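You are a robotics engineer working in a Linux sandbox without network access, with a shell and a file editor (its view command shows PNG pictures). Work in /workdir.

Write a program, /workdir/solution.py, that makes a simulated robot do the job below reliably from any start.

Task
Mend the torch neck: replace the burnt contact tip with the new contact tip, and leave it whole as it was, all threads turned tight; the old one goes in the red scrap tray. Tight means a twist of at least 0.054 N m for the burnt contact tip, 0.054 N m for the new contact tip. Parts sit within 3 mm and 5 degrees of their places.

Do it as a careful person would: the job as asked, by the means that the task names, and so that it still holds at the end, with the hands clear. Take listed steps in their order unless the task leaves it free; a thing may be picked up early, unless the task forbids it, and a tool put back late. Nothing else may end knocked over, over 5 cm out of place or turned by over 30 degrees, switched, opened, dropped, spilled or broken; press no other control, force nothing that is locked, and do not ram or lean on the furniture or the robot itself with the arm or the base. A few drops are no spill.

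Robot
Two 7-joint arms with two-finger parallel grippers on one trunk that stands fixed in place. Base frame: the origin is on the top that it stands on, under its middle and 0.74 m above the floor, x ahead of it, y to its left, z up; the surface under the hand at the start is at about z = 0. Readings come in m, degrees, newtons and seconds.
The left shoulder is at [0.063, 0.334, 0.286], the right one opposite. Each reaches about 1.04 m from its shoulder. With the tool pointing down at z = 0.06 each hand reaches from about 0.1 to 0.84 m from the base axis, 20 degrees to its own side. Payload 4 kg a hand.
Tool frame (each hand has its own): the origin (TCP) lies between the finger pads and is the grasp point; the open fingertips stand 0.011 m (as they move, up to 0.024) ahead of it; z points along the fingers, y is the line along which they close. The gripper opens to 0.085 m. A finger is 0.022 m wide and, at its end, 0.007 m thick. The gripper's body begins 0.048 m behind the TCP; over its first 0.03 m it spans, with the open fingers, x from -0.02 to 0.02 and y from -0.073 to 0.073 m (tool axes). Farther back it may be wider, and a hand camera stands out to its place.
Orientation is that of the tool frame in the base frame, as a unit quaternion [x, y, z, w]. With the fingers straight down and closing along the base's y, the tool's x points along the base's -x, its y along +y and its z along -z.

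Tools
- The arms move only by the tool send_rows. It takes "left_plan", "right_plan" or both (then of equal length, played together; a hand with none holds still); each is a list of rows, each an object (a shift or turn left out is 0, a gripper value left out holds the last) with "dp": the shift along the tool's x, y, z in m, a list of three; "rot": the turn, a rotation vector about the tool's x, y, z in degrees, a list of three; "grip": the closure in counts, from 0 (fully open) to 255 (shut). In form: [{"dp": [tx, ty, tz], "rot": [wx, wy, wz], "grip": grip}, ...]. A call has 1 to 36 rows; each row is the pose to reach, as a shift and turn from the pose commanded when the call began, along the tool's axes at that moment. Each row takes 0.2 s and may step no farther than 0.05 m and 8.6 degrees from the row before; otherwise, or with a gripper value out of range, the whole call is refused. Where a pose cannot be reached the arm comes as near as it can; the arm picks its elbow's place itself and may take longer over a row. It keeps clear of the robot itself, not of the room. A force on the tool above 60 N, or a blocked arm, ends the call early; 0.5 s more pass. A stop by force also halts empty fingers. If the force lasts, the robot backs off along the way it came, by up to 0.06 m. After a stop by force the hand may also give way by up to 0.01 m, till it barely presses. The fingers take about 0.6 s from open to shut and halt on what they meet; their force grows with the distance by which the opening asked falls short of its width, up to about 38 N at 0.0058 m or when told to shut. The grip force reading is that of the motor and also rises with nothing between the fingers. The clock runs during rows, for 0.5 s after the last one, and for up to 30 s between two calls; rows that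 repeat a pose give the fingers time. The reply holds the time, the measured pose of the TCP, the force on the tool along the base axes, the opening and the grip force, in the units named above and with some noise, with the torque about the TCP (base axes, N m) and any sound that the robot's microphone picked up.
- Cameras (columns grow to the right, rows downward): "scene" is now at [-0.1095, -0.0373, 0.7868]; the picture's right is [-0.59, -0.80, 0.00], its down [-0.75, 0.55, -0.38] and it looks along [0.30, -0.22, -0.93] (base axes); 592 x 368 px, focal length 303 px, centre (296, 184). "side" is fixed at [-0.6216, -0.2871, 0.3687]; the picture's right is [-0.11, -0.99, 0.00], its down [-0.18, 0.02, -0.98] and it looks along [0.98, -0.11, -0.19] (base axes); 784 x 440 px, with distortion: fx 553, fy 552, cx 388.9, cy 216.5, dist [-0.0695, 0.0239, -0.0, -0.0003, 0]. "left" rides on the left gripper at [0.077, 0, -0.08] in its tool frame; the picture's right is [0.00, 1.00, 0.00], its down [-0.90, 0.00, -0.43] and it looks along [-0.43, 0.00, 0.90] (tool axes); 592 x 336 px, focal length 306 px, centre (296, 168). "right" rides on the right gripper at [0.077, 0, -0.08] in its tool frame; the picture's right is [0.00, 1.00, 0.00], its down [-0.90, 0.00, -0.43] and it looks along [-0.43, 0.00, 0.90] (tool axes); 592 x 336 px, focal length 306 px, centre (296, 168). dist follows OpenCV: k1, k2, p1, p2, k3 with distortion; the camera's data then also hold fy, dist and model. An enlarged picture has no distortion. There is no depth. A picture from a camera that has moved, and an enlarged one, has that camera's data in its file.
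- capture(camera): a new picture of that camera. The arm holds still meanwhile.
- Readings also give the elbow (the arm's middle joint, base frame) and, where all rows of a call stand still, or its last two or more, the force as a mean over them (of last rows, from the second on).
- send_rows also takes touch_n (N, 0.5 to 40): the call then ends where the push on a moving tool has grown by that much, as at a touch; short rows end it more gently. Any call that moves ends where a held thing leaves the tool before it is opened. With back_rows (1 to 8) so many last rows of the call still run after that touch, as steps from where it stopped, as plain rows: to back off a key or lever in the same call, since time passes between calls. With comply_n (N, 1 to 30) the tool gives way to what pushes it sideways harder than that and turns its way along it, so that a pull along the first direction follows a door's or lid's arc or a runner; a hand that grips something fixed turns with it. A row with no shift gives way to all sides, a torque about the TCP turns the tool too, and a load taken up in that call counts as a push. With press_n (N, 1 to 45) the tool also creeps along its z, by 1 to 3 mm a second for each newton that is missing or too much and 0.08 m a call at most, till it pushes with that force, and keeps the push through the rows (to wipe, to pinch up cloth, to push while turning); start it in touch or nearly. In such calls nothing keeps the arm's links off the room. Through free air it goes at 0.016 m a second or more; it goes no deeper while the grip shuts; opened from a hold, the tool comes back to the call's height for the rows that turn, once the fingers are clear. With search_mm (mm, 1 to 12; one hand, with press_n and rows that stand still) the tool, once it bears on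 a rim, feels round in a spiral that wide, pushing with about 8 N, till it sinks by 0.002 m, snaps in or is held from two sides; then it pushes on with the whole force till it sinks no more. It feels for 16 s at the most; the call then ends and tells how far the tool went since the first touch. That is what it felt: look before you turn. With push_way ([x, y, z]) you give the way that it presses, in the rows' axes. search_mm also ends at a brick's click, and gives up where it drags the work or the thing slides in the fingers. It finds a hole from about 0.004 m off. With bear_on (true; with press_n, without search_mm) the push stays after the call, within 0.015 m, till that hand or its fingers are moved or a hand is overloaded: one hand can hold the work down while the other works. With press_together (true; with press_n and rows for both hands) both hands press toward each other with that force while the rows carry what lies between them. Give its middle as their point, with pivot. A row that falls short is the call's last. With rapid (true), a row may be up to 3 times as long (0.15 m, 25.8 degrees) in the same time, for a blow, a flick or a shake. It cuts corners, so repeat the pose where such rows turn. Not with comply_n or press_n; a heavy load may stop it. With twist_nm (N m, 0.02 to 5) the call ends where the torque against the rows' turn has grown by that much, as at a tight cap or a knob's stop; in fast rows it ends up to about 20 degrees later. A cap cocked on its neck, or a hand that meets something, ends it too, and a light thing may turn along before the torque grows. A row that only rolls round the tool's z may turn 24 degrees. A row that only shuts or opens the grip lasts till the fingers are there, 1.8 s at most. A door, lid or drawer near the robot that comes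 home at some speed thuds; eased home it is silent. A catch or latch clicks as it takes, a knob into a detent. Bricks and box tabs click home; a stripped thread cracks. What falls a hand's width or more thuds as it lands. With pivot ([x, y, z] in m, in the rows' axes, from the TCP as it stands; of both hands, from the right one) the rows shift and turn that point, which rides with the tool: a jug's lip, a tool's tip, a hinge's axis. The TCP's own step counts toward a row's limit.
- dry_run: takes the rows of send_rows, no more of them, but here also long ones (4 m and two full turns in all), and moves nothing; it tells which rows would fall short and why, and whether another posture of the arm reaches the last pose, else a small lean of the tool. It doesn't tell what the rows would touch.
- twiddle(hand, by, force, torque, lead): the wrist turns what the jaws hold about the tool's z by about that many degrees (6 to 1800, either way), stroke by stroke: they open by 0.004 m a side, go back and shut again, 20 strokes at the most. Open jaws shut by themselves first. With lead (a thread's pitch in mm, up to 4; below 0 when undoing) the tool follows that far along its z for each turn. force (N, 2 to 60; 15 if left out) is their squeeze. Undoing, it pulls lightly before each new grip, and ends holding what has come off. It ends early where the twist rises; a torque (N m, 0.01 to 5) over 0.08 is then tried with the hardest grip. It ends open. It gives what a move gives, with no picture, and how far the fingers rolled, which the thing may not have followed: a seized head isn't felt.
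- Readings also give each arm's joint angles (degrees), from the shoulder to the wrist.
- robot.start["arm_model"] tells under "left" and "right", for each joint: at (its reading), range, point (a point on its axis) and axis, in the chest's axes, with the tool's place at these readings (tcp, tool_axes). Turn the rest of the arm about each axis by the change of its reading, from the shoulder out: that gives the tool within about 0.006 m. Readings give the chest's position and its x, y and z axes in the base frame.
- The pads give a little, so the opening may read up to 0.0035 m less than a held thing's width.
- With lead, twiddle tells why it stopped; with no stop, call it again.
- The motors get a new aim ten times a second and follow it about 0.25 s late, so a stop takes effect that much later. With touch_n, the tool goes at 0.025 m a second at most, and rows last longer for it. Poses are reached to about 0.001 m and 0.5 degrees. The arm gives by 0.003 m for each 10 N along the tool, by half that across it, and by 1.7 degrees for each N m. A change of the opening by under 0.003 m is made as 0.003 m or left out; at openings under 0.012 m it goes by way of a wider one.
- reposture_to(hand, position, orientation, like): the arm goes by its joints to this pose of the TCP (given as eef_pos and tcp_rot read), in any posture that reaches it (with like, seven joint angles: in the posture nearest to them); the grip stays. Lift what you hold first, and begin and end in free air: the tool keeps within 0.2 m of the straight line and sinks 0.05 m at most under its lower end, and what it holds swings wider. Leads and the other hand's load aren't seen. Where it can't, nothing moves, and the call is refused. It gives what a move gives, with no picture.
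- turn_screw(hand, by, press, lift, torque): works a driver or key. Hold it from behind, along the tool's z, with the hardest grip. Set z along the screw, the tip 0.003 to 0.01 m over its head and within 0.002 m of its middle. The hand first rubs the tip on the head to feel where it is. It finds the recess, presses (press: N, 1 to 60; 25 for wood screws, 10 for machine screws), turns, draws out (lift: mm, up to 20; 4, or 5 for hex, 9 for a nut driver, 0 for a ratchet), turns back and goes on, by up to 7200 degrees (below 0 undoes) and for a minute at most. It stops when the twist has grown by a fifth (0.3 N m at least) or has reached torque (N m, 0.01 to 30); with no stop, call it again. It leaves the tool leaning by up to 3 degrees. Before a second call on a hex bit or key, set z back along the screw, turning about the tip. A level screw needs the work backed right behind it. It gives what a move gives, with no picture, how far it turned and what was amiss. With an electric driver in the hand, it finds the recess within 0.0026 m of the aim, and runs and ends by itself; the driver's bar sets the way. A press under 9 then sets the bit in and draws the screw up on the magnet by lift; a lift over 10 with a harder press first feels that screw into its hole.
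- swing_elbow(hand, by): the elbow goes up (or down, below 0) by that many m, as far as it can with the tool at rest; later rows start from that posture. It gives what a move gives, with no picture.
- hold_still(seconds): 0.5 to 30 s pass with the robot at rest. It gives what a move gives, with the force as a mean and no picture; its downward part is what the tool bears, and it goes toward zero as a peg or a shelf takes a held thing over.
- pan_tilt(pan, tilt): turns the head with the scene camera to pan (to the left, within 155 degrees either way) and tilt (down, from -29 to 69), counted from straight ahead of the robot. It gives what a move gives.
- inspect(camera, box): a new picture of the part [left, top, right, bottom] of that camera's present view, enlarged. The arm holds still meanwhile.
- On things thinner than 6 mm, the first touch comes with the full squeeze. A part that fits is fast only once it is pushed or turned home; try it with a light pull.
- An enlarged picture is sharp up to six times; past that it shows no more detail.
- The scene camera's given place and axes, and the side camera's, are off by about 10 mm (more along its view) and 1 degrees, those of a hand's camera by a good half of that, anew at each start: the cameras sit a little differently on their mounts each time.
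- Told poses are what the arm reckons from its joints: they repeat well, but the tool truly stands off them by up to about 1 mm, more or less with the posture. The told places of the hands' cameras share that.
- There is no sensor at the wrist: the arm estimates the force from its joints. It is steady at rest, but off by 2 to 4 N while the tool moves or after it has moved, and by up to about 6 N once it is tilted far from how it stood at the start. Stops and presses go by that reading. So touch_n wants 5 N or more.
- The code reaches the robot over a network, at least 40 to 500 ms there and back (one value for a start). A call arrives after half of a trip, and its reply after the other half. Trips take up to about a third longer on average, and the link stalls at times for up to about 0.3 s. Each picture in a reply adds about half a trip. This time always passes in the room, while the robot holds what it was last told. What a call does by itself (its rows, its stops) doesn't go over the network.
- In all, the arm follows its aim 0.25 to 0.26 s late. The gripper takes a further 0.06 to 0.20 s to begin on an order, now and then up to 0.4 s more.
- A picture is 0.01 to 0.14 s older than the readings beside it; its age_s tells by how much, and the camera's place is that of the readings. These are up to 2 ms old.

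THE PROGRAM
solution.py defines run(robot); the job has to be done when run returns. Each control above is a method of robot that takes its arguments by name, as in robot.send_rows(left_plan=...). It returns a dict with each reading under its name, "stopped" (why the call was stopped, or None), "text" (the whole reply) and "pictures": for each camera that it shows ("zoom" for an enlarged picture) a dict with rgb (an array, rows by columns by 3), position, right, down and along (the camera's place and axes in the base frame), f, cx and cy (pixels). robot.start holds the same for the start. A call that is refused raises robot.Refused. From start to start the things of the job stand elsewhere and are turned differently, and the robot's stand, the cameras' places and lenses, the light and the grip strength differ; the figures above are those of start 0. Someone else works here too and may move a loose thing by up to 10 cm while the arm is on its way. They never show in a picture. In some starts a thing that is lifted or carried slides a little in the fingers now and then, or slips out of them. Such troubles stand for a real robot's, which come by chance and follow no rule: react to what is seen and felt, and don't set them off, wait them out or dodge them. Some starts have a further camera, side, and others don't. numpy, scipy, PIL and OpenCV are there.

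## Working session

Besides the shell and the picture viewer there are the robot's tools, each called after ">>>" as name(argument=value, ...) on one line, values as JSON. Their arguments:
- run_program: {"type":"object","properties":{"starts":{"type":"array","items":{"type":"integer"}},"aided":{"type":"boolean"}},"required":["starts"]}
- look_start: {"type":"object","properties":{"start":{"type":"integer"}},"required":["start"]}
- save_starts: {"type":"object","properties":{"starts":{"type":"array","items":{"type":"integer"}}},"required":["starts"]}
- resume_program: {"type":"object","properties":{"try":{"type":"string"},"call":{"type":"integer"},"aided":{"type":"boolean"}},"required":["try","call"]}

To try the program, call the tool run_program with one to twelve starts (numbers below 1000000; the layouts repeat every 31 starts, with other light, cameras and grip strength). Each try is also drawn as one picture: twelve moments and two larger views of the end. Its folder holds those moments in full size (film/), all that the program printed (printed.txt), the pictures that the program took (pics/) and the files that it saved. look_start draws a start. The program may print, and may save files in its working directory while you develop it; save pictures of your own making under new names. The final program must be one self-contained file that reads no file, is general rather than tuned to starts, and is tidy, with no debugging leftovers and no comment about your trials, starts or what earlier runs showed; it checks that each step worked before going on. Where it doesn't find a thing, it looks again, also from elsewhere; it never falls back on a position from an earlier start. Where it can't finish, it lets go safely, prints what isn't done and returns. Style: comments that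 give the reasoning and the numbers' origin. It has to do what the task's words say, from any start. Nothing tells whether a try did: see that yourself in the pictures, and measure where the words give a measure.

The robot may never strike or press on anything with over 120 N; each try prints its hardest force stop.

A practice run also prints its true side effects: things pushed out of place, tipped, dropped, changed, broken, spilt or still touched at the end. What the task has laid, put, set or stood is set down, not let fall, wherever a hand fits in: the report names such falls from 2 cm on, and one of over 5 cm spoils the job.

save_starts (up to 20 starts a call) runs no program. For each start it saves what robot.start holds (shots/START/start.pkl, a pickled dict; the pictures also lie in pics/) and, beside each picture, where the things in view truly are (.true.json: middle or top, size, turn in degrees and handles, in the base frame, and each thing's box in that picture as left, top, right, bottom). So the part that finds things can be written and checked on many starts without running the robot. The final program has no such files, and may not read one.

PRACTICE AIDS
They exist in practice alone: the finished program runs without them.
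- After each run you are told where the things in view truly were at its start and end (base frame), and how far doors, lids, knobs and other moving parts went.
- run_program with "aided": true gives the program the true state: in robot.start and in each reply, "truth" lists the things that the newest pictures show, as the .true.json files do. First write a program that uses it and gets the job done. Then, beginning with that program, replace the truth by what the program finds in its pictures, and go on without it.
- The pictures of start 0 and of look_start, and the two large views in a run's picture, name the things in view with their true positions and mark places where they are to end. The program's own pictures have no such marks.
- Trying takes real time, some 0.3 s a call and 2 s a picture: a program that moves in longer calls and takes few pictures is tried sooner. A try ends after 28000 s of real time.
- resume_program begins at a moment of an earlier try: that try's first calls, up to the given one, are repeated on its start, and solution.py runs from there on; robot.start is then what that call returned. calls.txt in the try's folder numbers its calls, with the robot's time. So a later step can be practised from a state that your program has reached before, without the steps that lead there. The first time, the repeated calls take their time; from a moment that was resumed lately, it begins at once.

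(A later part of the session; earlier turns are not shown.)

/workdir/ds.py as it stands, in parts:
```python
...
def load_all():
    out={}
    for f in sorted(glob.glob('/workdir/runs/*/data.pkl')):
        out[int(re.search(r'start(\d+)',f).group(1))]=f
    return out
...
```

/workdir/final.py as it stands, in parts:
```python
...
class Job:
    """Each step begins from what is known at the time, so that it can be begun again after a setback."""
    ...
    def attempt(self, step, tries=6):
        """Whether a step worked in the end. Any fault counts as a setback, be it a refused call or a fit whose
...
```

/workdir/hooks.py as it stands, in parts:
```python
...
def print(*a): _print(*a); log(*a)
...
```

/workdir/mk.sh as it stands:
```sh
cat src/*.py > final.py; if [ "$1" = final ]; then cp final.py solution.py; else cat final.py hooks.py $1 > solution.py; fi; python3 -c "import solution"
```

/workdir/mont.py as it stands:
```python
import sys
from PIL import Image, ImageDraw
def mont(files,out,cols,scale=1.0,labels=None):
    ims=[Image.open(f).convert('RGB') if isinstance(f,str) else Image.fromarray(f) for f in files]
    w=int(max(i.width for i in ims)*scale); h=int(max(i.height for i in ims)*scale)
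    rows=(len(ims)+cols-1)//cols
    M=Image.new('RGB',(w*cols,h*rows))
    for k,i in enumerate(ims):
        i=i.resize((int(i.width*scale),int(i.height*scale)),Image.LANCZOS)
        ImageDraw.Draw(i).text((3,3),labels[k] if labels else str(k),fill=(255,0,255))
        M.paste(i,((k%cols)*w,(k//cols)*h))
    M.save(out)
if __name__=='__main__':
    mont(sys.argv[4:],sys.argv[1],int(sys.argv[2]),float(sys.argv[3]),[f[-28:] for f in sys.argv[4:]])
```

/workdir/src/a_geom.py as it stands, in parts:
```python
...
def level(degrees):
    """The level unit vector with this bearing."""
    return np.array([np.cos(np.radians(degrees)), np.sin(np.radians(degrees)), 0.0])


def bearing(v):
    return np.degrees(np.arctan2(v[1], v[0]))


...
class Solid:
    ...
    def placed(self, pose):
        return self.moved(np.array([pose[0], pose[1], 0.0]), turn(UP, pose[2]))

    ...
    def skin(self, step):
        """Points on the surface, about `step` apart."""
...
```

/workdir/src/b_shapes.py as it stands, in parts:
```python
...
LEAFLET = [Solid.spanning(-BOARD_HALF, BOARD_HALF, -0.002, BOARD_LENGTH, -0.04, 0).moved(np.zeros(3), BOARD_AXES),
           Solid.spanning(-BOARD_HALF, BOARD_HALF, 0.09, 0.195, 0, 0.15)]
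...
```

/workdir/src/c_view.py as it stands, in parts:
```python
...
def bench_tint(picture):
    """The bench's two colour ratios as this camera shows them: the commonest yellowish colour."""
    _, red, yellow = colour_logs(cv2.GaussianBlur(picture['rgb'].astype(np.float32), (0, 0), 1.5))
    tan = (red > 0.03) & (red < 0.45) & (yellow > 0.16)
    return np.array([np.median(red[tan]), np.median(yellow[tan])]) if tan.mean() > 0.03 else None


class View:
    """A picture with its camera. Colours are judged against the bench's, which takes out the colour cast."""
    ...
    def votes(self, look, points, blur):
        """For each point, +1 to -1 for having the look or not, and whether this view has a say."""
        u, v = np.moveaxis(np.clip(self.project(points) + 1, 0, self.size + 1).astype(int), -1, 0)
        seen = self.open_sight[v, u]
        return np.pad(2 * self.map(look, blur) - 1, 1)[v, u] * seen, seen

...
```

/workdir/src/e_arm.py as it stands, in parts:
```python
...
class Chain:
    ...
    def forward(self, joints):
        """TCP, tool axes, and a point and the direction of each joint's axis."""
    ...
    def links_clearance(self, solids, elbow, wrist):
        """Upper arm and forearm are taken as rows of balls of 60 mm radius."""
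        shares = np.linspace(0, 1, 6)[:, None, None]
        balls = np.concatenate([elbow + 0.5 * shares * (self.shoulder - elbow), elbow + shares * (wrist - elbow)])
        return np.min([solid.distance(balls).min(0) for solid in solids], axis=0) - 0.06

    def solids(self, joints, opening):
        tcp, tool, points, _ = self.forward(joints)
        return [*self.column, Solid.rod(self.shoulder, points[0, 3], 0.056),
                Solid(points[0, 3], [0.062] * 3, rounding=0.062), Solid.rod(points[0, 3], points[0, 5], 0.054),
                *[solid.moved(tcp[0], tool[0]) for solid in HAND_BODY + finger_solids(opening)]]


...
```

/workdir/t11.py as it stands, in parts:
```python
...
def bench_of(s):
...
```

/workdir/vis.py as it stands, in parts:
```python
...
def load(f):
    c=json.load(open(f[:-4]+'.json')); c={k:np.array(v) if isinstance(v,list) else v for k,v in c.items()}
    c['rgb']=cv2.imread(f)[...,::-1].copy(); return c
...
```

>>> run_program(starts=[222,223,224,225,226,227,228,229,230,231,232,233])

```text
start 222: the program ran to its end; ended at 601 s after 228 calls; force stops 0; side effects: none; picture: runs/065_start222/film.png
truly, at the start (base frame, m): new contact tip middle [0.037, -0.08, 0.008], turned 124.0 degrees; torch nozzle middle [0.025, -0.18, 0.103], turned -45.0 degrees; scrap top [0.255, -0.395, 0.004], turned -31.0 degrees; leaflet middle [0.419, -0.125, 0.133], turned -27.0 degrees; red scrap tray middle [0.255, -0.395, 0.013], turned -31.0 degrees
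truly, at the end (base frame, m): gas diffuser middle [0.025, -0.18, 0.091], turned -45.0 degrees; new contact tip middle [0.025, -0.18, 0.119], turned -12.0 degrees; torch nozzle middle [0.025, -0.18, 0.103], turned -45.0 degrees; red scrap tray middle [0.256, -0.396, 0.013], turned -31.0 degrees; leaflet middle [0.419, -0.125, 0.133], turned -27.0 degrees
The torch neck is mended.

start 223: the program ran to its end; ended at 542 s after 209 calls; force stops 0; side effects: none; picture: runs/065_start223/film.png
truly, at the start (base frame, m): new contact tip middle [0.204, -0.048, 0.008], turned -88.0 degrees; torch nozzle middle [0.11, -0.155, 0.103], turned 90.0 degrees; scrap top [0.062, 0.141, 0.004], turned 96.0 degrees
truly, at the end (base frame, m): new contact tip middle [0.11, -0.155, 0.119], turned -109.0 degrees; torch nozzle middle [0.11, -0.155, 0.103], turned 86.0 degrees; scrap top [0.062, 0.141, 0.004], turned 96.0 degrees; clamp bar middle [0.04, -0.61, 0.007], turned 88.0 degrees; star knob middle [0.04, -0.535, 0.016], turned 90.0 degrees; red scrap tray middle [0.062, 0.141, 0.013], turned 96.0 degrees
The torch neck is mended.

start 224: the program ran to its end; ended at 560 s after 225 calls; force stops 0; side effects: none; picture: runs/065_start224/film.png
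truly, at the start (base frame, m): new contact tip middle [0.18, -0.37, 0.008], turned -117.0 degrees; torch nozzle middle [0.025, -0.18, 0.103], turned -45.0 degrees; scrap top [0.317, -0.411, 0.004], turned -28.0 degrees; leaflet middle [0.346, -0.144, 0.133], turned -49.0 degrees; red scrap tray middle [0.317, -0.411, 0.013], turned -28.0 degrees
truly, at the end (base frame, m): new contact tip middle [0.025, -0.18, 0.119], turned 64.0 degrees; torch nozzle middle [0.025, -0.18, 0.103], turned -45.0 degrees; burnt contact tip middle [0.319, -0.394, 0.012], turned 13.0 degrees; scrap top [0.317, -0.411, 0.004], turned -28.0 degrees; leaflet middle [0.346, -0.144, 0.133], turned -49.0 degrees
The torch neck is mended.

start 225: the program ran to its end; ended at 596 s after 231 calls; force stops 0; side effects: none; picture: runs/065_start225/film.png
truly, at the start (base frame, m): new contact tip middle [0.199, -0.363, 0.008], turned -122.0 degrees; torch nozzle middle [0.025, -0.18, 0.103], turned -45.0 degrees; scrap top [0.264, -0.477, 0.004], turned -37.0 degrees; leaflet middle [0.337, -0.083, 0.133], turned -64.0 degrees; red scrap tray middle [0.264, -0.477, 0.013], turned -37.0 degrees
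truly, at the end (base frame, m): gas diffuser middle [0.025, -0.18, 0.091], turned -45.0 degrees; new contact tip middle [0.025, -0.18, 0.119], turned 64.0 degrees; torch nozzle middle [0.025, -0.18, 0.103], turned -46.0 degrees; burnt contact tip middle [0.265, -0.46, 0.012], turned 0.0 degrees; scrap top [0.265, -0.477, 0.004], turned -37.0 degrees; leaflet middle [0.337, -0.083, 0.133], turned -64.0 degrees; red scrap tray middle [0.265, -0.477, 0.013], turned -37.0 degrees
The torch neck is mended.

start 226: the program ran to its end; ended at 527 s after 216 calls; force stops 0; side effects: none; picture: runs/065_start226/film.png
truly, at the start (base frame, m): new contact tip middle [0.209, -0.349, 0.008], turned -127.0 degrees; torch nozzle middle [0.025, -0.18, 0.103], turned -45.0 degrees; scrap top [0.277, -0.452, 0.004], turned -65.0 degrees; leaflet middle [0.296, -0.024, 0.133], turned -35.0 degrees; red scrap tray middle [0.277, -0.452, 0.013], turned -65.0 degrees
truly, at the end (base frame, m): new contact tip middle [0.025, -0.18, 0.119], turned 24.0 degrees; torch nozzle middle [0.025, -0.18, 0.103], turned -43.0 degrees; burnt contact tip middle [0.28, -0.447, 0.012], turned -10.0 degrees; scrap top [0.272, -0.449, 0.004], turned -65.0 degrees; leaflet middle [0.296, -0.024, 0.133], turned -35.0 degrees; red scrap tray middle [0.272, -0.449, 0.013], turned -65.0 degrees
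The torch neck is mended.

start 227: the program ran to its end; ended at 589 s after 211 calls; force stops 0; side effects: none; picture: runs/065_start227/film.png
truly, at the start (base frame, m): new contact tip middle [0.198, 0.055, 0.008], turned 43.0 degrees; torch nozzle middle [0.16, -0.105, 0.103], turned 90.0 degrees; scrap top [0.158, 0.216, 0.004], turned 85.0 degrees; red scrap tray middle [0.158, 0.216, 0.013], turned 85.0 degrees
truly, at the end (base frame, m): gas diffuser middle [0.16, -0.105, 0.091], turned 90.0 degrees; new contact tip middle [0.16, -0.105, 0.119], turned 13.0 degrees; torch nozzle middle [0.16, -0.105, 0.103], turned 90.0 degrees; burnt contact tip middle [0.151, 0.204, 0.012], turned 35.0 degrees; scrap top [0.158, 0.216, 0.004], turned 85.0 degrees; clamp bar middle [0.09, -0.56, 0.007], turned 88.0 degrees; leaflet middle [-0.239, -0.855, 0.133], turned 90.0 degrees; red scrap tray middle [0.158, 0.216, 0.013], turned 85.0 degrees
The torch neck is mended.

start 228: the program ran to its end; ended at 485 s after 182 calls; force stops 0; side effects: none; picture: runs/065_start228/film.png
truly, at the start (base frame, m): new contact tip middle [0.179, -0.048, 0.008], turned -154.0 degrees; torch nozzle middle [0.11, -0.155, 0.103], turned 90.0 degrees; scrap top [0.177, 0.196, 0.004], turned 81.0 degrees
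truly, at the end (base frame, m): new contact tip middle [0.11, -0.155, 0.119], turned 17.0 degrees; torch nozzle middle [0.11, -0.155, 0.103], turned 87.0 degrees; scrap top [0.177, 0.196, 0.004], turned 81.0 degrees; clamp bar middle [0.04, -0.61, 0.007], turned 88.0 degrees; star knob middle [0.04, -0.535, 0.016], turned 90.0 degrees; leaflet middle [-0.185, -0.105, 0.133], turned 98.0 degrees; red scrap tray middle [0.177, 0.196, 0.013], turned 81.0 degrees
The torch neck is mended.

start 229: the program ran to its end; ended at 536 s after 214 calls; force stops 0; side effects: none; picture: runs/065_start229/film.png
truly, at the start (base frame, m): new contact tip middle [0.122, -0.023, 0.009], turned 145.0 degrees; torch nozzle middle [0.11, -0.155, 0.103], turned 90.0 degrees; scrap top [0.105, 0.153, 0.004], turned 111.0 degrees
truly, at the end (base frame, m): new contact tip middle [0.11, -0.155, 0.119], turned 8.0 degrees; torch nozzle middle [0.11, -0.155, 0.103], turned 91.0 degrees; burnt contact tip middle [0.119, 0.137, 0.012], turned -152.0 degrees; scrap top [0.105, 0.153, 0.004], turned 111.0 degrees; clamp bar middle [0.04, -0.61, 0.007], turned 88.0 degrees; star knob middle [0.04, -0.535, 0.016], turned 90.0 degrees; red scrap tray middle [0.105, 0.153, 0.013], turned 111.0 degrees
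The torch neck is mended.

start 230: the program ran to its end; ended at 542 s after 220 calls; force stops 0; side effects: none; picture: runs/065_start230/film.png
truly, at the start (base frame, m): new contact tip middle [0.02, -0.085, 0.008], turned 150.0 degrees; torch nozzle middle [0.025, -0.18, 0.103], turned -45.0 degrees; scrap top [0.2, -0.368, 0.004], turned -55.0 degrees; leaflet middle [0.367, -0.168, 0.133], turned -60.0 degrees
truly, at the end (base frame, m): gas diffuser middle [0.025, -0.18, 0.091], turned -45.0 degrees; new contact tip middle [0.025, -0.18, 0.119], turned -31.0 degrees; torch nozzle middle [0.025, -0.18, 0.103], turned -45.0 degrees; scrap top [0.2, -0.369, 0.004], turned -55.0 degrees; red scrap tray middle [0.2, -0.369, 0.013], turned -55.0 degrees; leaflet middle [0.367, -0.168, 0.133], turned -60.0 degrees
The torch neck is mended.

start 231: the program ran to its end; ended at 686 s after 263 calls; force stops 0; side effects: none; picture: runs/065_start231/film.png
truly, at the start (base frame, m): new contact tip middle [0.052, -0.108, 0.008], turned -165.0 degrees; torch nozzle middle [0.025, -0.18, 0.103], turned -45.0 degrees; scrap top [0.181, -0.388, 0.004], turned -53.0 degrees; leaflet middle [0.278, -0.175, 0.133], turned -43.0 degrees; red scrap tray middle [0.181, -0.388, 0.013], turned -53.0 degrees
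truly, at the end (base frame, m): new contact tip middle [0.025, -0.18, 0.119], turned 116.0 degrees; torch nozzle middle [0.025, -0.18, 0.103], turned -45.0 degrees; leaflet middle [0.278, -0.175, 0.133], turned -43.0 degrees; red scrap tray middle [0.181, -0.389, 0.013], turned -53.0 degrees
The torch neck is mended.

start 232: the program ran to its end; ended at 673 s after 269 calls; force stops 0; side effects: none; picture: runs/065_start232/film.png
truly, at the start (base frame, m): new contact tip middle [0.063, -0.107, 0.008], turned -127.0 degrees; torch nozzle middle [0.025, -0.18, 0.103], turned -45.0 degrees; scrap top [0.241, -0.402, 0.004], turned -67.0 degrees; red scrap tray middle [0.241, -0.402, 0.013], turned -67.0 degrees; leaflet middle [0.287, -0.179, 0.133], turned -46.0 degrees
truly, at the end (base frame, m): new contact tip middle [0.025, -0.18, 0.119], turned 144.0 degrees; torch nozzle middle [0.025, -0.18, 0.103], turned -37.0 degrees; leaflet middle [0.287, -0.179, 0.133], turned -46.0 degrees; red scrap tray middle [0.241, -0.402, 0.013], turned -67.0 degrees
Setback: the new contact tip slipped out of the fingers
Setback: the new contact tip slipped out of the fingers
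Setback: the arm was stopped on its way (stopped (left hand): the arm was blocked (upper arm on something outside); the commanded pose is now the measured one)
The torch neck is mended.

start 233: the program ran to its end; ended at 541 s after 227 calls; force stops 0; side effects: none; picture: runs/065_start233/film.png
truly, at the start (base frame, m): new contact tip middle [0.064, -0.204, 0.018], turned 17.0 degrees; torch nozzle middle [0.025, -0.18, 0.103], turned -45.0 degrees; scrap top [0.172, -0.429, 0.004], turned -54.0 degrees; leaflet middle [0.35, -0.121, 0.133], turned -59.0 degrees; red scrap tray middle [0.172, -0.429, 0.013], turned -54.0 degrees
truly, at the end (base frame, m): gas diffuser middle [0.025, -0.18, 0.091], turned -45.0 degrees; new contact tip middle [0.025, -0.18, 0.119], turned -11.0 degrees; torch nozzle middle [0.025, -0.18, 0.103], turned -45.0 degrees; scrap top [0.172, -0.432, 0.004], turned -54.0 degrees; leaflet middle [0.35, -0.121, 0.133], turned -59.0 degrees; red scrap tray middle [0.172, -0.432, 0.013], turned -54.0 degrees
The torch neck is mended.
```

```bash
cd /workdir && ls runs/065_start232 runs/065_start232/film | head -30; sed -n 125,235p runs/065_start232/calls.txt | awk '{printf "%s:%s:%s ", $1,$2,substr($4,1,5)}'; echo; ls runs/065_start232/pics | grep -v json | sed -n 1,200p | tr '\n' ' '
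```

```text
runs/065_start232:
calls.txt
film
film.png
pics
printed.txt
solution.py

runs/065_start232/film:
00_0s.png
01_11s.png
02_39s.png
03_67s.png
04_97s.png
05_150s.png
06_222s.png
07_280s.png
08_354s.png
09_446s.png
10_558s.png
11_673s.png
125:332.6:hold_ 126:332.7:inspe 127:335.5:repos 128:338.1:repos 129:339.1:repos 130:339.1:dry_r 131:340.2:hold_ 132:340.3:inspe 133:342.1:send_ 134:344.8:send_ 135:346.0:send_ 136:347.3:send_ 137:348.4:hold_ 138:349.4:hold_ 139:350.6:send_ 140:351.8:send_ 141:353.0:repos 142:354.0:repos 143:355.1:repos 144:356.2:hold_ 145:356.3:captu 146:357.4:hold_ 147:357.5:inspe 148:362.7:repos 149:363.7:hold_ 150:363.8:inspe 151:366.8:send_ 152:368.3:repos 153:368.4:dry_r 154:369.5:hold_ 155:369.6:inspe 156:371.3:send_ 157:373.9:send_ 158:375.6:send_ 159:376.5:send_ 160:385.3:repos 161:390.0:repos 162:393.4:repos 163:393.4:dry_r 164:394.5:hold_ 165:394.6:captu 166:395.5:send_ 167:399.6:send_ 168:400.7:hold_ 169:401.6:send_ 170:402.8:send_ 171:404.8:repos 172:405.9:hold_ 173:406.0:captu 174:407.1:hold_ 175:407.2:inspe 176:409.4:send_ 177:411.6:repos 178:421.5:repos 179:425.3:repos 180:425.4:dry_r 181:426.5:hold_ 182:426.6:inspe 183:428.1:send_ 184:430.9:send_ 185:432.1:send_ 186:433.1:send_ 187:434.2:hold_ 188:434.2:inspe 189:436.9:repos 190:438.0:hold_ 191:439.1:hold_ 192:440.3:hold_ 193:440.4:inspe 194:446.0:repos 195:454.6:repos 196:457.2:repos 197:457.3:dry_r 198:458.3:hold_ 199:458.4:inspe 200:460.1:send_ 201:461.1:hold_ 202:461.2:inspe 203:462.4:hold_ 204:462.5:inspe 205:463.9:send_ 206:465.8:send_ 207:466.9:hold_ 208:467.9:send_ 209:469.1:send_ 210:470.7:repos 211:473.5:repos 212:474.6:repos 213:475.7:hold_ 214:475.8:inspe 215:478.3:repos 216:484.8:repos 217:486.4:repos 218:486.5:dry_r 219:491.6:send_ 220:499.4:twidd 221:503.2:send_ 222:511.0:twidd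 223:514.6:send_ 224:522.4:twidd 225:526.2:send_ 226:534.3:twidd 227:537.9:send_ 228:546.0:twidd 229:549.7:send_ 230:557.5:twidd 231:561.3:send_ 232:569.4:twidd 233:573.2:send_ 234:581.3:twidd 235:584.9:send_ 
000_left.png 000_right.png 000_scene.png 000_side.png 004_scene.png 005_zoom.png 007_scene.png 009_scene.png 014_left.png 016_zoom.png 020_left.png 022_zoom.png 026_left.png 028_zoom.png 032_left.png 034_zoom.png 055_left.png 064_zoom.png 111_left.png 120_left.png 125_left.png 127_zoom.png 131_zoom.png 138_zoom.png 149_left.png 151_zoom.png 154_zoom.png 161_zoom.png 175_left.png 177_zoom.png 180_zoom.png 185_zoom.png 197_left.png 205_left.png 207_zoom.png 215_zoom.png 221_zoom.png 226_zoom.png 233_zoom.png 236_zoom.png 238_zoom.png 249_zoom.png 282_zoom.png 289_zoom.png 309_zoom.png 
```

View /workdir/runs/065_start232/film.png

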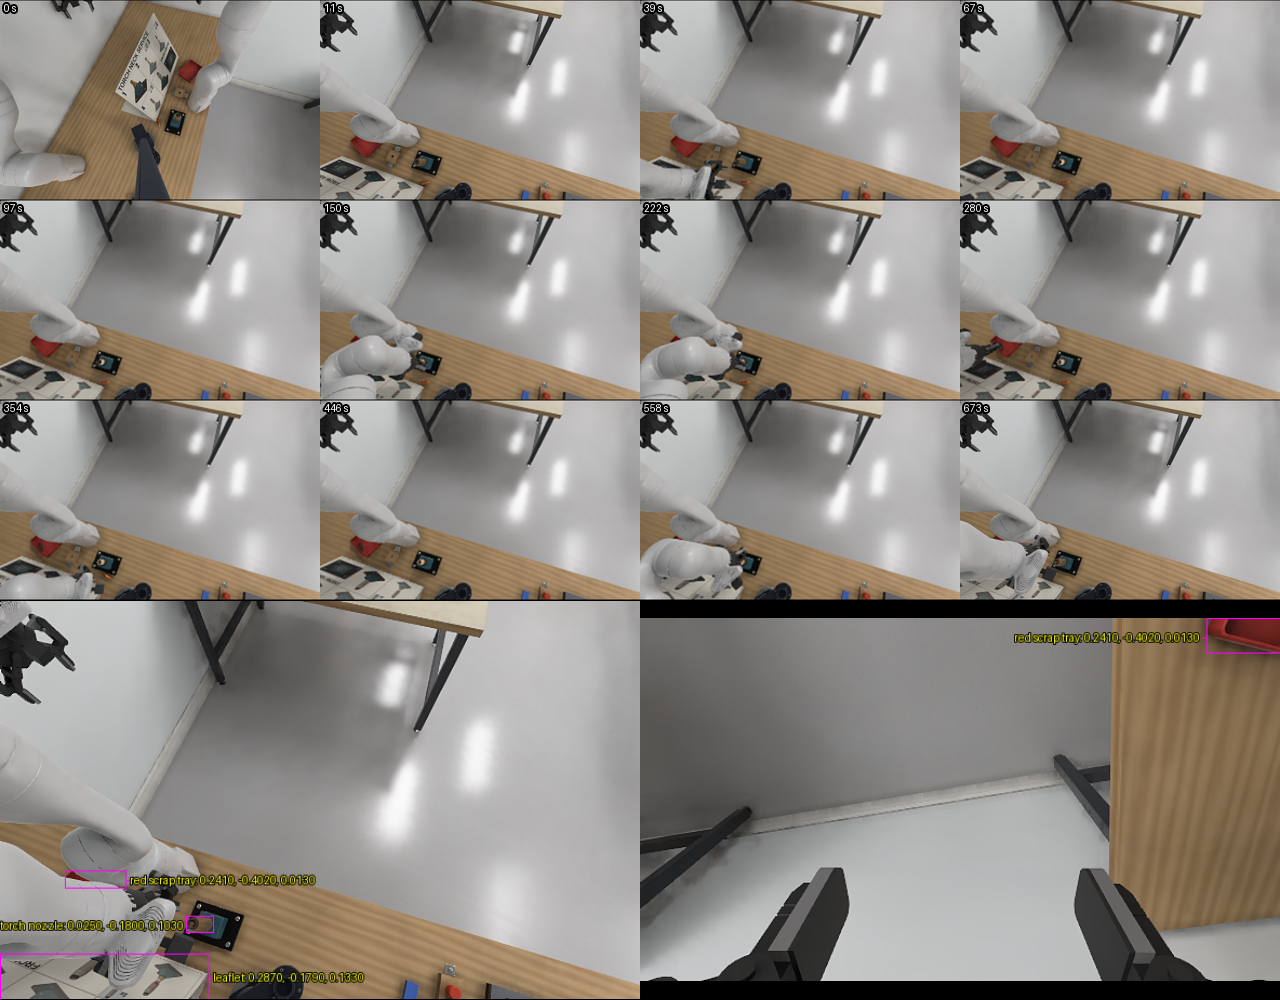

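```bash
cd /workdir && cat > solution.py <<'E'
import numpy as np, pickle
def run(robot):
    print(robot.start['text'][:1100])
    for pan in (40, -20):
        robot.pan_tilt(pan=pan, tilt=45)
        robot.capture(camera='scene')
    robot.capture(camera='side')
    robot.capture(camera='left')
E
```

```text
(no output)
```

>>> resume_program(try="065_start232", call=189)

```text
start 232: the program ran to its end; ended at 442 s after 6 calls; force stops 0; side effects: tn tip is still touched; picture: runs/066_start232/film.png
truly, at the start (base frame, m): new contact tip middle [0.063, -0.107, 0.008], turned -127.0 degrees; torch nozzle middle [0.025, -0.18, 0.103], turned -45.0 degrees; scrap top [0.241, -0.402, 0.004], turned -67.0 degrees; red scrap tray middle [0.241, -0.402, 0.013], turned -67.0 degrees; leaflet middle [0.287, -0.179, 0.133], turned -46.0 degrees
truly, at the end (base frame, m): gas diffuser middle [0.025, -0.18, 0.091], turned -45.0 degrees; new contact tip middle [0.355, 0.041, 0.047], turned -135.0 degrees; torch nozzle middle [0.265, 0.08, 0.039], turned -165.0 degrees; burnt contact tip middle [0.272, -0.393, 0.012], turned 18.0 degrees; scrap top [0.241, -0.402, 0.004], turned -67.0 degrees; leaflet middle [0.287, -0.179, 0.133], turned -46.0 degrees
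time_s: 436.9
left_eef_pos: [0.3679, 0.0314, 0.0665]
left_tcp_rot: [0.325, 0.874, 0.12, -0.34]
left_ft_force: [1.3, -0.9, 0.8]
left_moment: [-0.25, 0.46, 0.0]
left_gripper_width: 0.0125
left_grasp_force: 40.7
left_joint angles: [29.5, 68.3, -32.8, 59.7, 20.3, 100.7, 161.6]
left_elbow: [0.402, 0.1442, 0.4449]
right_eef_pos: [0.0616, -0.6927, 0.312]
right_tcp_rot: [0.463, 0.886, 0.002, 0.0]
right_ft_force: [-0.8, -0.4, -0.5]
right_moment: [0.27, -0.18, -0.29]
right_gripper_width: 0.0853
right_grasp_force: 0.0
right_joint angles: [-85.0, 8.0, 5.9, 96.9, -1.0, 75.3, -144.1]
right_elbow: [0.0601, -0.3898, 0.702]
the left upper arm leant on something, up to 45 N
chest position: [0.0001, -0.0002, 0.286]
chest axes: [[1.0, 0.0001, 0.0], [-0.0001, 1.0, 0.0], [0.0, 0.0, 1.0]]
head pan, tilt: [-119.7, 67.9]
hardest press of base, trunk or arm so far: 39 N
stops so far: 1
stopped (left hand): the arm was blocked (upper arm on something outside); the commanded pose is now the measured one
```

```bash
cd /workdir && cp final_052.py solution.py; ls runs/066_start232/pics runs/066_start232/film; python3 - <<'E'
import glob,cv2
from mont import mont
fs=sorted(glob.glob('runs/066_start232/pics/*.png'))[-4:]
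print(fs)
mont([cv2.resize(cv2.imread(f)[...,::-1],(640,380)) for f in fs],'o.png',2,1,[f[-14:] for f in fs])
E
```

```text
runs/066_start232/film:
00_0s.png
01_17s.png
02_46s.png
03_67s.png
04_88s.png
05_136s.png
06_179s.png
07_236s.png
08_280s.png
09_336s.png
10_422s.png
11_442s.png

runs/066_start232/pics:
226_scene.json
226_scene.png
228_scene.json
228_scene.png
229_side.json
229_side.png
230_left.json
230_left.png
['runs/066_start232/pics/226_scene.png', 'runs/066_start232/pics/228_scene.png', 'runs/066_start232/pics/229_side.png', 'runs/066_start232/pics/230_left.png']
```

View /workdir/o.png

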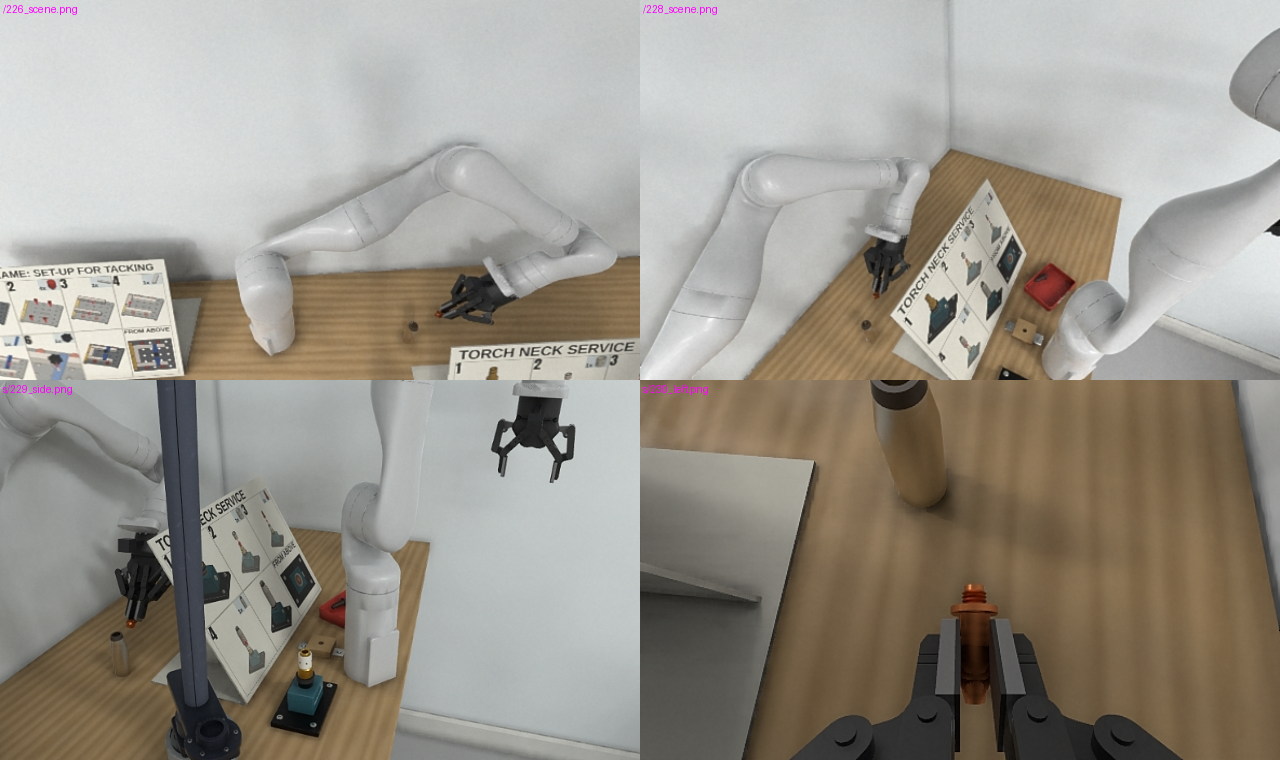

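```bash
cd /workdir && export OMP_NUM_THREADS=1 OPENBLAS_NUM_THREADS=1; cat > t55.py <<'E'
from t11 import *
import json
LAY={s%31:s for s in load_all()}
for L in sorted(LAY):
    K,b=bench_of(LAY[L]); st=pickle.load(open(f'shots/{L}/start.pkl','rb'))
    if not b.wall: print(L,'no wall',b.clamp.round(2)); continue
    w=b.wall[0]; back=w.axes[:,0]; far=w.centre@back-.5
    A=K.solids(np.radians(st['left_joint angles']),.085)
    print(L,b.clamp.round(2),'back',round(bearing(back)),'wall',round(far,3),'arm',[round(float((q.skin(.05)@back).max()),3) for q in A[:5]],'hand',round(max((q.skin(.05)@back).max() for q in A[5:]),3),'leaf',round(max((q.placed(b.leaflet).skin(.05)@back).max() for q in LEAFLET),3))
K,b=bench_of(LAY[232%31]); q=np.radians([29.5,68.3,-32.8,59.7,20.3,100.7,161.6]); tcp,tool,pts,ways=K.forward(q); back=level(45)
print(pts[0].round(3),(pts[0]@back).round(3),ways[0,3]@back, K.links_clearance(b.wall,pts[:,3],pts[:,5]))
for f in ('226','228'):
    pic=json.load(open(f'runs/066_start232/pics/{f}_scene.json')); pic['rgb']=cv2.imread(f'runs/066_start232/pics/{f}_scene.png')[...,::-1]
    v=View(pic,bench_tint(pic)); 
    for t in (-.5,-.3,-.1,.2,.4,.6):
        P=np.outer(np.arange(.2,.7,.005),back)+t*level(-45); vote,seen=v.votes('wood',P,1); i=np.flatnonzero(vote>0)
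        if len(i): print(f,t,round(P[i[-1]]@back,3),end=' | ')
E
python3 t55.py
```

```text
0 [  0.02  -0.18 -45.  ] back 45 wall 0.429 arm [0.324, 0.342, 0.385, 0.392, 0.419] hand 0.429 leaf 0.371
1 [ 0.11 -0.16 90.  ] back 180 wall 0.327 arm [-0.012, 0.003, -0.009, -0.177, -0.198] hand -0.359 leaf 0.327
2 [  0.02  -0.18 -45.  ] back 45 wall 0.384 arm [0.324, 0.342, 0.377, 0.384, 0.374] hand 0.354 leaf 0.379
3 [  0.02  -0.18 -45.  ] back 45 wall 0.401 arm [0.324, 0.342, 0.372, 0.379, 0.391] hand 0.401 leaf 0.234
4 [ 0.11 -0.16 90.  ] back 180 wall 0.274 arm [-0.012, 0.003, -0.009, -0.166, -0.189] hand -0.362 leaf 0.274
5 [  0.02  -0.18 -45.  ] back 45 wall 0.409 arm [0.324, 0.342, 0.376, 0.384, 0.399] hand 0.409 leaf 0.366
6 no wall [ 0.11 -0.16 90.  ]
7 [  0.02  -0.18 -45.  ] back 45 wall 0.384 arm [0.324, 0.342, 0.377, 0.384, 0.373] hand 0.357 leaf 0.256
8 [  0.02  -0.18 -45.  ] back 45 wall 0.342 arm [0.324, 0.342, 0.334, 0.34, 0.329] hand 0.324 leaf 0.341
9 [  0.02  -0.18 -45.  ] back 45 wall 0.385 arm [0.324, 0.342, 0.357, 0.363, 0.375] hand 0.385 leaf 0.326
10 [ 0.16 -0.1  90.  ] back 180 wall 0.304 arm [-0.012, 0.003, -0.007, -0.033, -0.062] hand -0.248 leaf 0.304
11 [ 0.11 -0.16 90.  ] back 180 wall 0.312 arm [-0.012, 0.002, -0.014, -0.233, -0.26] hand -0.441 leaf 0.312
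12 [ 0.11 -0.16 90.  ] back 180 wall 0.351 arm [-0.012, 0.003, -0.014, -0.239, -0.264] hand -0.445 leaf 0.351
13 [  0.02  -0.18 -45.  ] back 45 wall 0.399 arm [0.324, 0.342, 0.37, 0.378, 0.389] hand 0.399 leaf 0.29
14 [  0.02  -0.18 -45.  ] back 45 wall 0.342 arm [0.324, 0.342, 0.331, 0.317, 0.306] hand 0.273 leaf 0.179
15 [  0.02  -0.18 -45.  ] back 45 wall 0.396 arm [0.324, 0.342, 0.369, 0.376, 0.386] hand 0.396 leaf 0.179
16 [  0.02  -0.18 -45.  ] back 45 wall 0.342 arm [0.324, 0.342, 0.331, 0.313, 0.303] hand 0.281 leaf 0.308
17 [  0.02  -0.18 -45.  ] back 45 wall 0.342 arm [0.324, 0.342, 0.333, 0.339, 0.327] hand 0.274 leaf 0.242
18 [ 0.11 -0.16 90.  ] back 180 wall 0.358 arm [-0.012, 0.003, -0.008, -0.085, -0.107] hand -0.27 leaf 0.358
19 [  0.02  -0.18 -45.  ] back 45 wall 0.342 arm [0.324, 0.342, 0.331, 0.304, 0.293] hand 0.272 leaf 0.304
20 [  0.02  -0.18 -45.  ] back 45 wall 0.392 arm [0.324, 0.342, 0.332, 0.332, 0.32] hand 0.272 leaf 0.392
21 [  0.02  -0.18 -45.  ] back 45 wall 0.383 arm [0.324, 0.342, 0.357, 0.363, 0.373] hand 0.383 leaf 0.354
22 [ 0.11 -0.2  90.  ] back 180 wall 0.371 arm [-0.012, 0.003, -0.012, -0.178, -0.198] hand -0.355 leaf 0.371
23 [  0.02  -0.18 -45.  ] back 45 wall 0.36 arm [0.324, 0.342, 0.339, 0.346, 0.35] hand 0.36 leaf 0.284
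24 [ 0.11 -0.06 90.  ] back 180 wall 0.338 arm [-0.012, 0.003, -0.009, -0.15, -0.176] hand -0.354 leaf 0.338
25 [ 0.11 -0.16 90.  ] back 180 wall 0.346 arm [-0.012, 0.003, -0.01, -0.19, -0.208] hand -0.359 leaf 0.346
27 [ 0.11 -0.1  90.  ] back 180 wall 0.299 arm [-0.012, 0.003, -0.008, -0.082, -0.105] hand -0.268 leaf 0.299
28 [ 0.11 -0.2  90.  ] back 180 wall 0.294 arm [-0.012, 0.003, -0.012, -0.176, -0.196] hand -0.356 leaf 0.294
29 [  0.02  -0.18 -45.  ] back 45 wall 0.393 arm [0.324, 0.342, 0.366, 0.374, 0.383] hand 0.393 leaf 0.218
30 [ 0.11 -0.16 90.  ] back 180 wall 0.291 arm [-0.012, 0.003, -0.015, -0.256, -0.278] hand -0.442 leaf 0.291
[[ 0.06   0.33   0.158]
 [ 0.063  0.335  0.286]
 [ 0.236  0.244  0.364]
 [ 0.402  0.144  0.445]
 [ 0.484 -0.021  0.346]
 [ 0.528 -0.102  0.295]
 [ 0.441 -0.03   0.171]] [0.276 0.281 0.339 0.386 0.328 0.301 0.29 ] 0.8635157861059518 [-0.05]
226 -0.3 0.42 | 226 -0.1 0.43 | 226 0.2 0.425 | 226 0.4 0.42 | 226 0.6 0.35 | 228 0.2 0.435 | 228 0.4 0.31 | 228 0.6 0.38 | 
```

```bash
cd /workdir && cat > solution.py <<'E'
def run(robot):
    print([l for l in robot.start['text'].split('\n') if l.startswith(('left_eef','left_tcp','left_joint','left_elbow','the ','stop','hard')) ])
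E
```

```text
(no output)
```

>>> resume_program(try="065_start232", call=179)

```text
start 232: the program ran to its end; ended at 425 s after 0 calls; force stops 0; side effects: none; picture: runs/067_start232/film.png
truly, at the start (base frame, m): new contact tip middle [0.063, -0.107, 0.008], turned -127.0 degrees; torch nozzle middle [0.025, -0.18, 0.103], turned -45.0 degrees; scrap top [0.241, -0.402, 0.004], turned -67.0 degrees; red scrap tray middle [0.241, -0.402, 0.013], turned -67.0 degrees; leaflet middle [0.287, -0.179, 0.133], turned -46.0 degrees
truly, at the end (base frame, m): gas diffuser middle [0.025, -0.18, 0.091], turned -45.0 degrees; new contact tip middle [0.335, 0.09, 0.008], turned -149.0 degrees; torch nozzle middle [0.265, 0.08, 0.039], turned -165.0 degrees; burnt contact tip middle [0.272, -0.393, 0.012], turned 18.0 degrees; scrap top [0.241, -0.402, 0.004], turned -67.0 degrees; leaflet middle [0.287, -0.179, 0.133], turned -46.0 degrees
['left_eef_pos: [0.3668, 0.055, 0.0522]', 'left_tcp_rot: [0.367, 0.838, 0.163, -0.37]', 'left_joint angles: [31.4, 71.5, -31.1, 58.5, 23.6, 104.6, 166.6]', 'left_elbow: [0.403, 0.1282, 0.4229]']
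```

>>> resume_program(try="065_start232", call=187)

```text
start 232: the program ran to its end; ended at 434 s after 0 calls; force stops 0; side effects: tn tip is still touched; picture: runs/068_start232/film.png
truly, at the start (base frame, m): new contact tip middle [0.063, -0.107, 0.008], turned -127.0 degrees; torch nozzle middle [0.025, -0.18, 0.103], turned -45.0 degrees; scrap top [0.241, -0.402, 0.004], turned -67.0 degrees; red scrap tray middle [0.241, -0.402, 0.013], turned -67.0 degrees; leaflet middle [0.287, -0.179, 0.133], turned -46.0 degrees
truly, at the end (base frame, m): gas diffuser middle [0.025, -0.18, 0.091], turned -45.0 degrees; new contact tip middle [0.349, 0.074, 0.027], turned -151.0 degrees; torch nozzle middle [0.265, 0.08, 0.039], turned -165.0 degrees; burnt contact tip middle [0.272, -0.393, 0.012], turned 18.0 degrees; scrap top [0.241, -0.402, 0.004], turned -67.0 degrees; leaflet middle [0.287, -0.179, 0.133], turned -46.0 degrees
['left_eef_pos: [0.3614, 0.0618, 0.0449]', 'left_tcp_rot: [0.365, 0.839, 0.162, -0.371]', 'left_joint angles: [30.6, 71.3, -31.4, 61.2, 23.8, 102.5, 165.8]', 'left_elbow: [0.4052, 0.1329, 0.424]']
```

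```bash
cd /workdir && cat > x8.py <<'E'

def do(self):
    self.attempt(self.scout.survey); b = self.bench; st = self.robot.start
    w = b.wall[0] if b.wall else None
    print('clamp', b.clamp, 'leaf', b.leaflet, 'wall', w and (round(bearing(w.axes[:, 0]), 1), round(w.centre @ w.axes[:, 0] - .5, 3)), 'start', st['left_eef_pos'], st['left_joint angles'], st['left_elbow'])
Job.do = do
E
sh mk.sh x8.py; python3 - <<'E'
import pickle
st=pickle.load(open('/workdir/shots/15/start.pkl','rb')); print(st['left_eef_pos'],st['left_joint angles'])
E
```

```text
[0.5394, -0.0669, 0.2951] [38.9, 47.5, -2.0, 36.2, 1.5, 96.3, 139.8]
```

>>> run_program(starts=[232,231], aided=true)

```text
start 232: the program ran to its end; ended at 11 s after 8 calls; force stops 0; side effects: none; picture: runs/069_start232/film.png
truly, at the start (base frame, m): new contact tip middle [0.063, -0.107, 0.008], turned -127.0 degrees; torch nozzle middle [0.025, -0.18, 0.103], turned -45.0 degrees; scrap top [0.241, -0.402, 0.004], turned -67.0 degrees; red scrap tray middle [0.241, -0.402, 0.013], turned -67.0 degrees; leaflet middle [0.287, -0.179, 0.133], turned -46.0 degrees
truly, at the end (base frame, m): new contact tip middle [0.063, -0.107, 0.008], turned -127.0 degrees; torch nozzle middle [0.025, -0.18, 0.103], turned -45.0 degrees; burnt contact tip middle [0.025, -0.18, 0.119], turned -45.0 degrees; scrap top [0.241, -0.402, 0.004], turned -67.0 degrees; leaflet middle [0.287, -0.179, 0.133], turned -46.0 degrees
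clamp [  0.0159  -0.1843 133.125 ] leaf [  0.2066  -0.2562 312.5   ] wall (np.float64(43.1), np.float64(0.457)) start [0.5437, 0.0003, 0.3252] [30.8, 40.7, -9.1, 44.4, 6.0, 95.2, 142.8] [0.2979, 0.1952, 0.605]
END 11.3 s 8 calls 0 refused; cpu 1 |

start 231: the program ran to its end; ended at 15 s after 8 calls; force stops 0; side effects: none; picture: runs/069_start231/film.png
truly, at the start (base frame, m): new contact tip middle [0.052, -0.108, 0.008], turned -165.0 degrees; torch nozzle middle [0.025, -0.18, 0.103], turned -45.0 degrees; scrap top [0.181, -0.388, 0.004], turned -53.0 degrees; leaflet middle [0.278, -0.175, 0.133], turned -43.0 degrees; red scrap tray middle [0.181, -0.388, 0.013], turned -53.0 degrees
truly, at the end (base frame, m): new contact tip middle [0.052, -0.108, 0.008], turned -165.0 degrees; torch nozzle middle [0.025, -0.18, 0.103], turned -45.0 degrees; burnt contact tip middle [0.025, -0.18, 0.119], turned -45.0 degrees; leaflet middle [0.278, -0.175, 0.133], turned -43.0 degrees; red scrap tray middle [0.181, -0.388, 0.013], turned -53.0 degrees
clamp [  0.0411  -0.1794 135.    ] leaf [  0.2021  -0.2434 316.25  ] wall (np.float64(45.0), np.float64(0.433)) start [0.5432, -0.0178, 0.3295] [32.3, 42.8, -9.7, 39.6, 6.6, 97.9, 141.3] [0.3039, 0.182, 0.595]
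END 14.8 s 8 calls 0 refused; cpu 1 |
```

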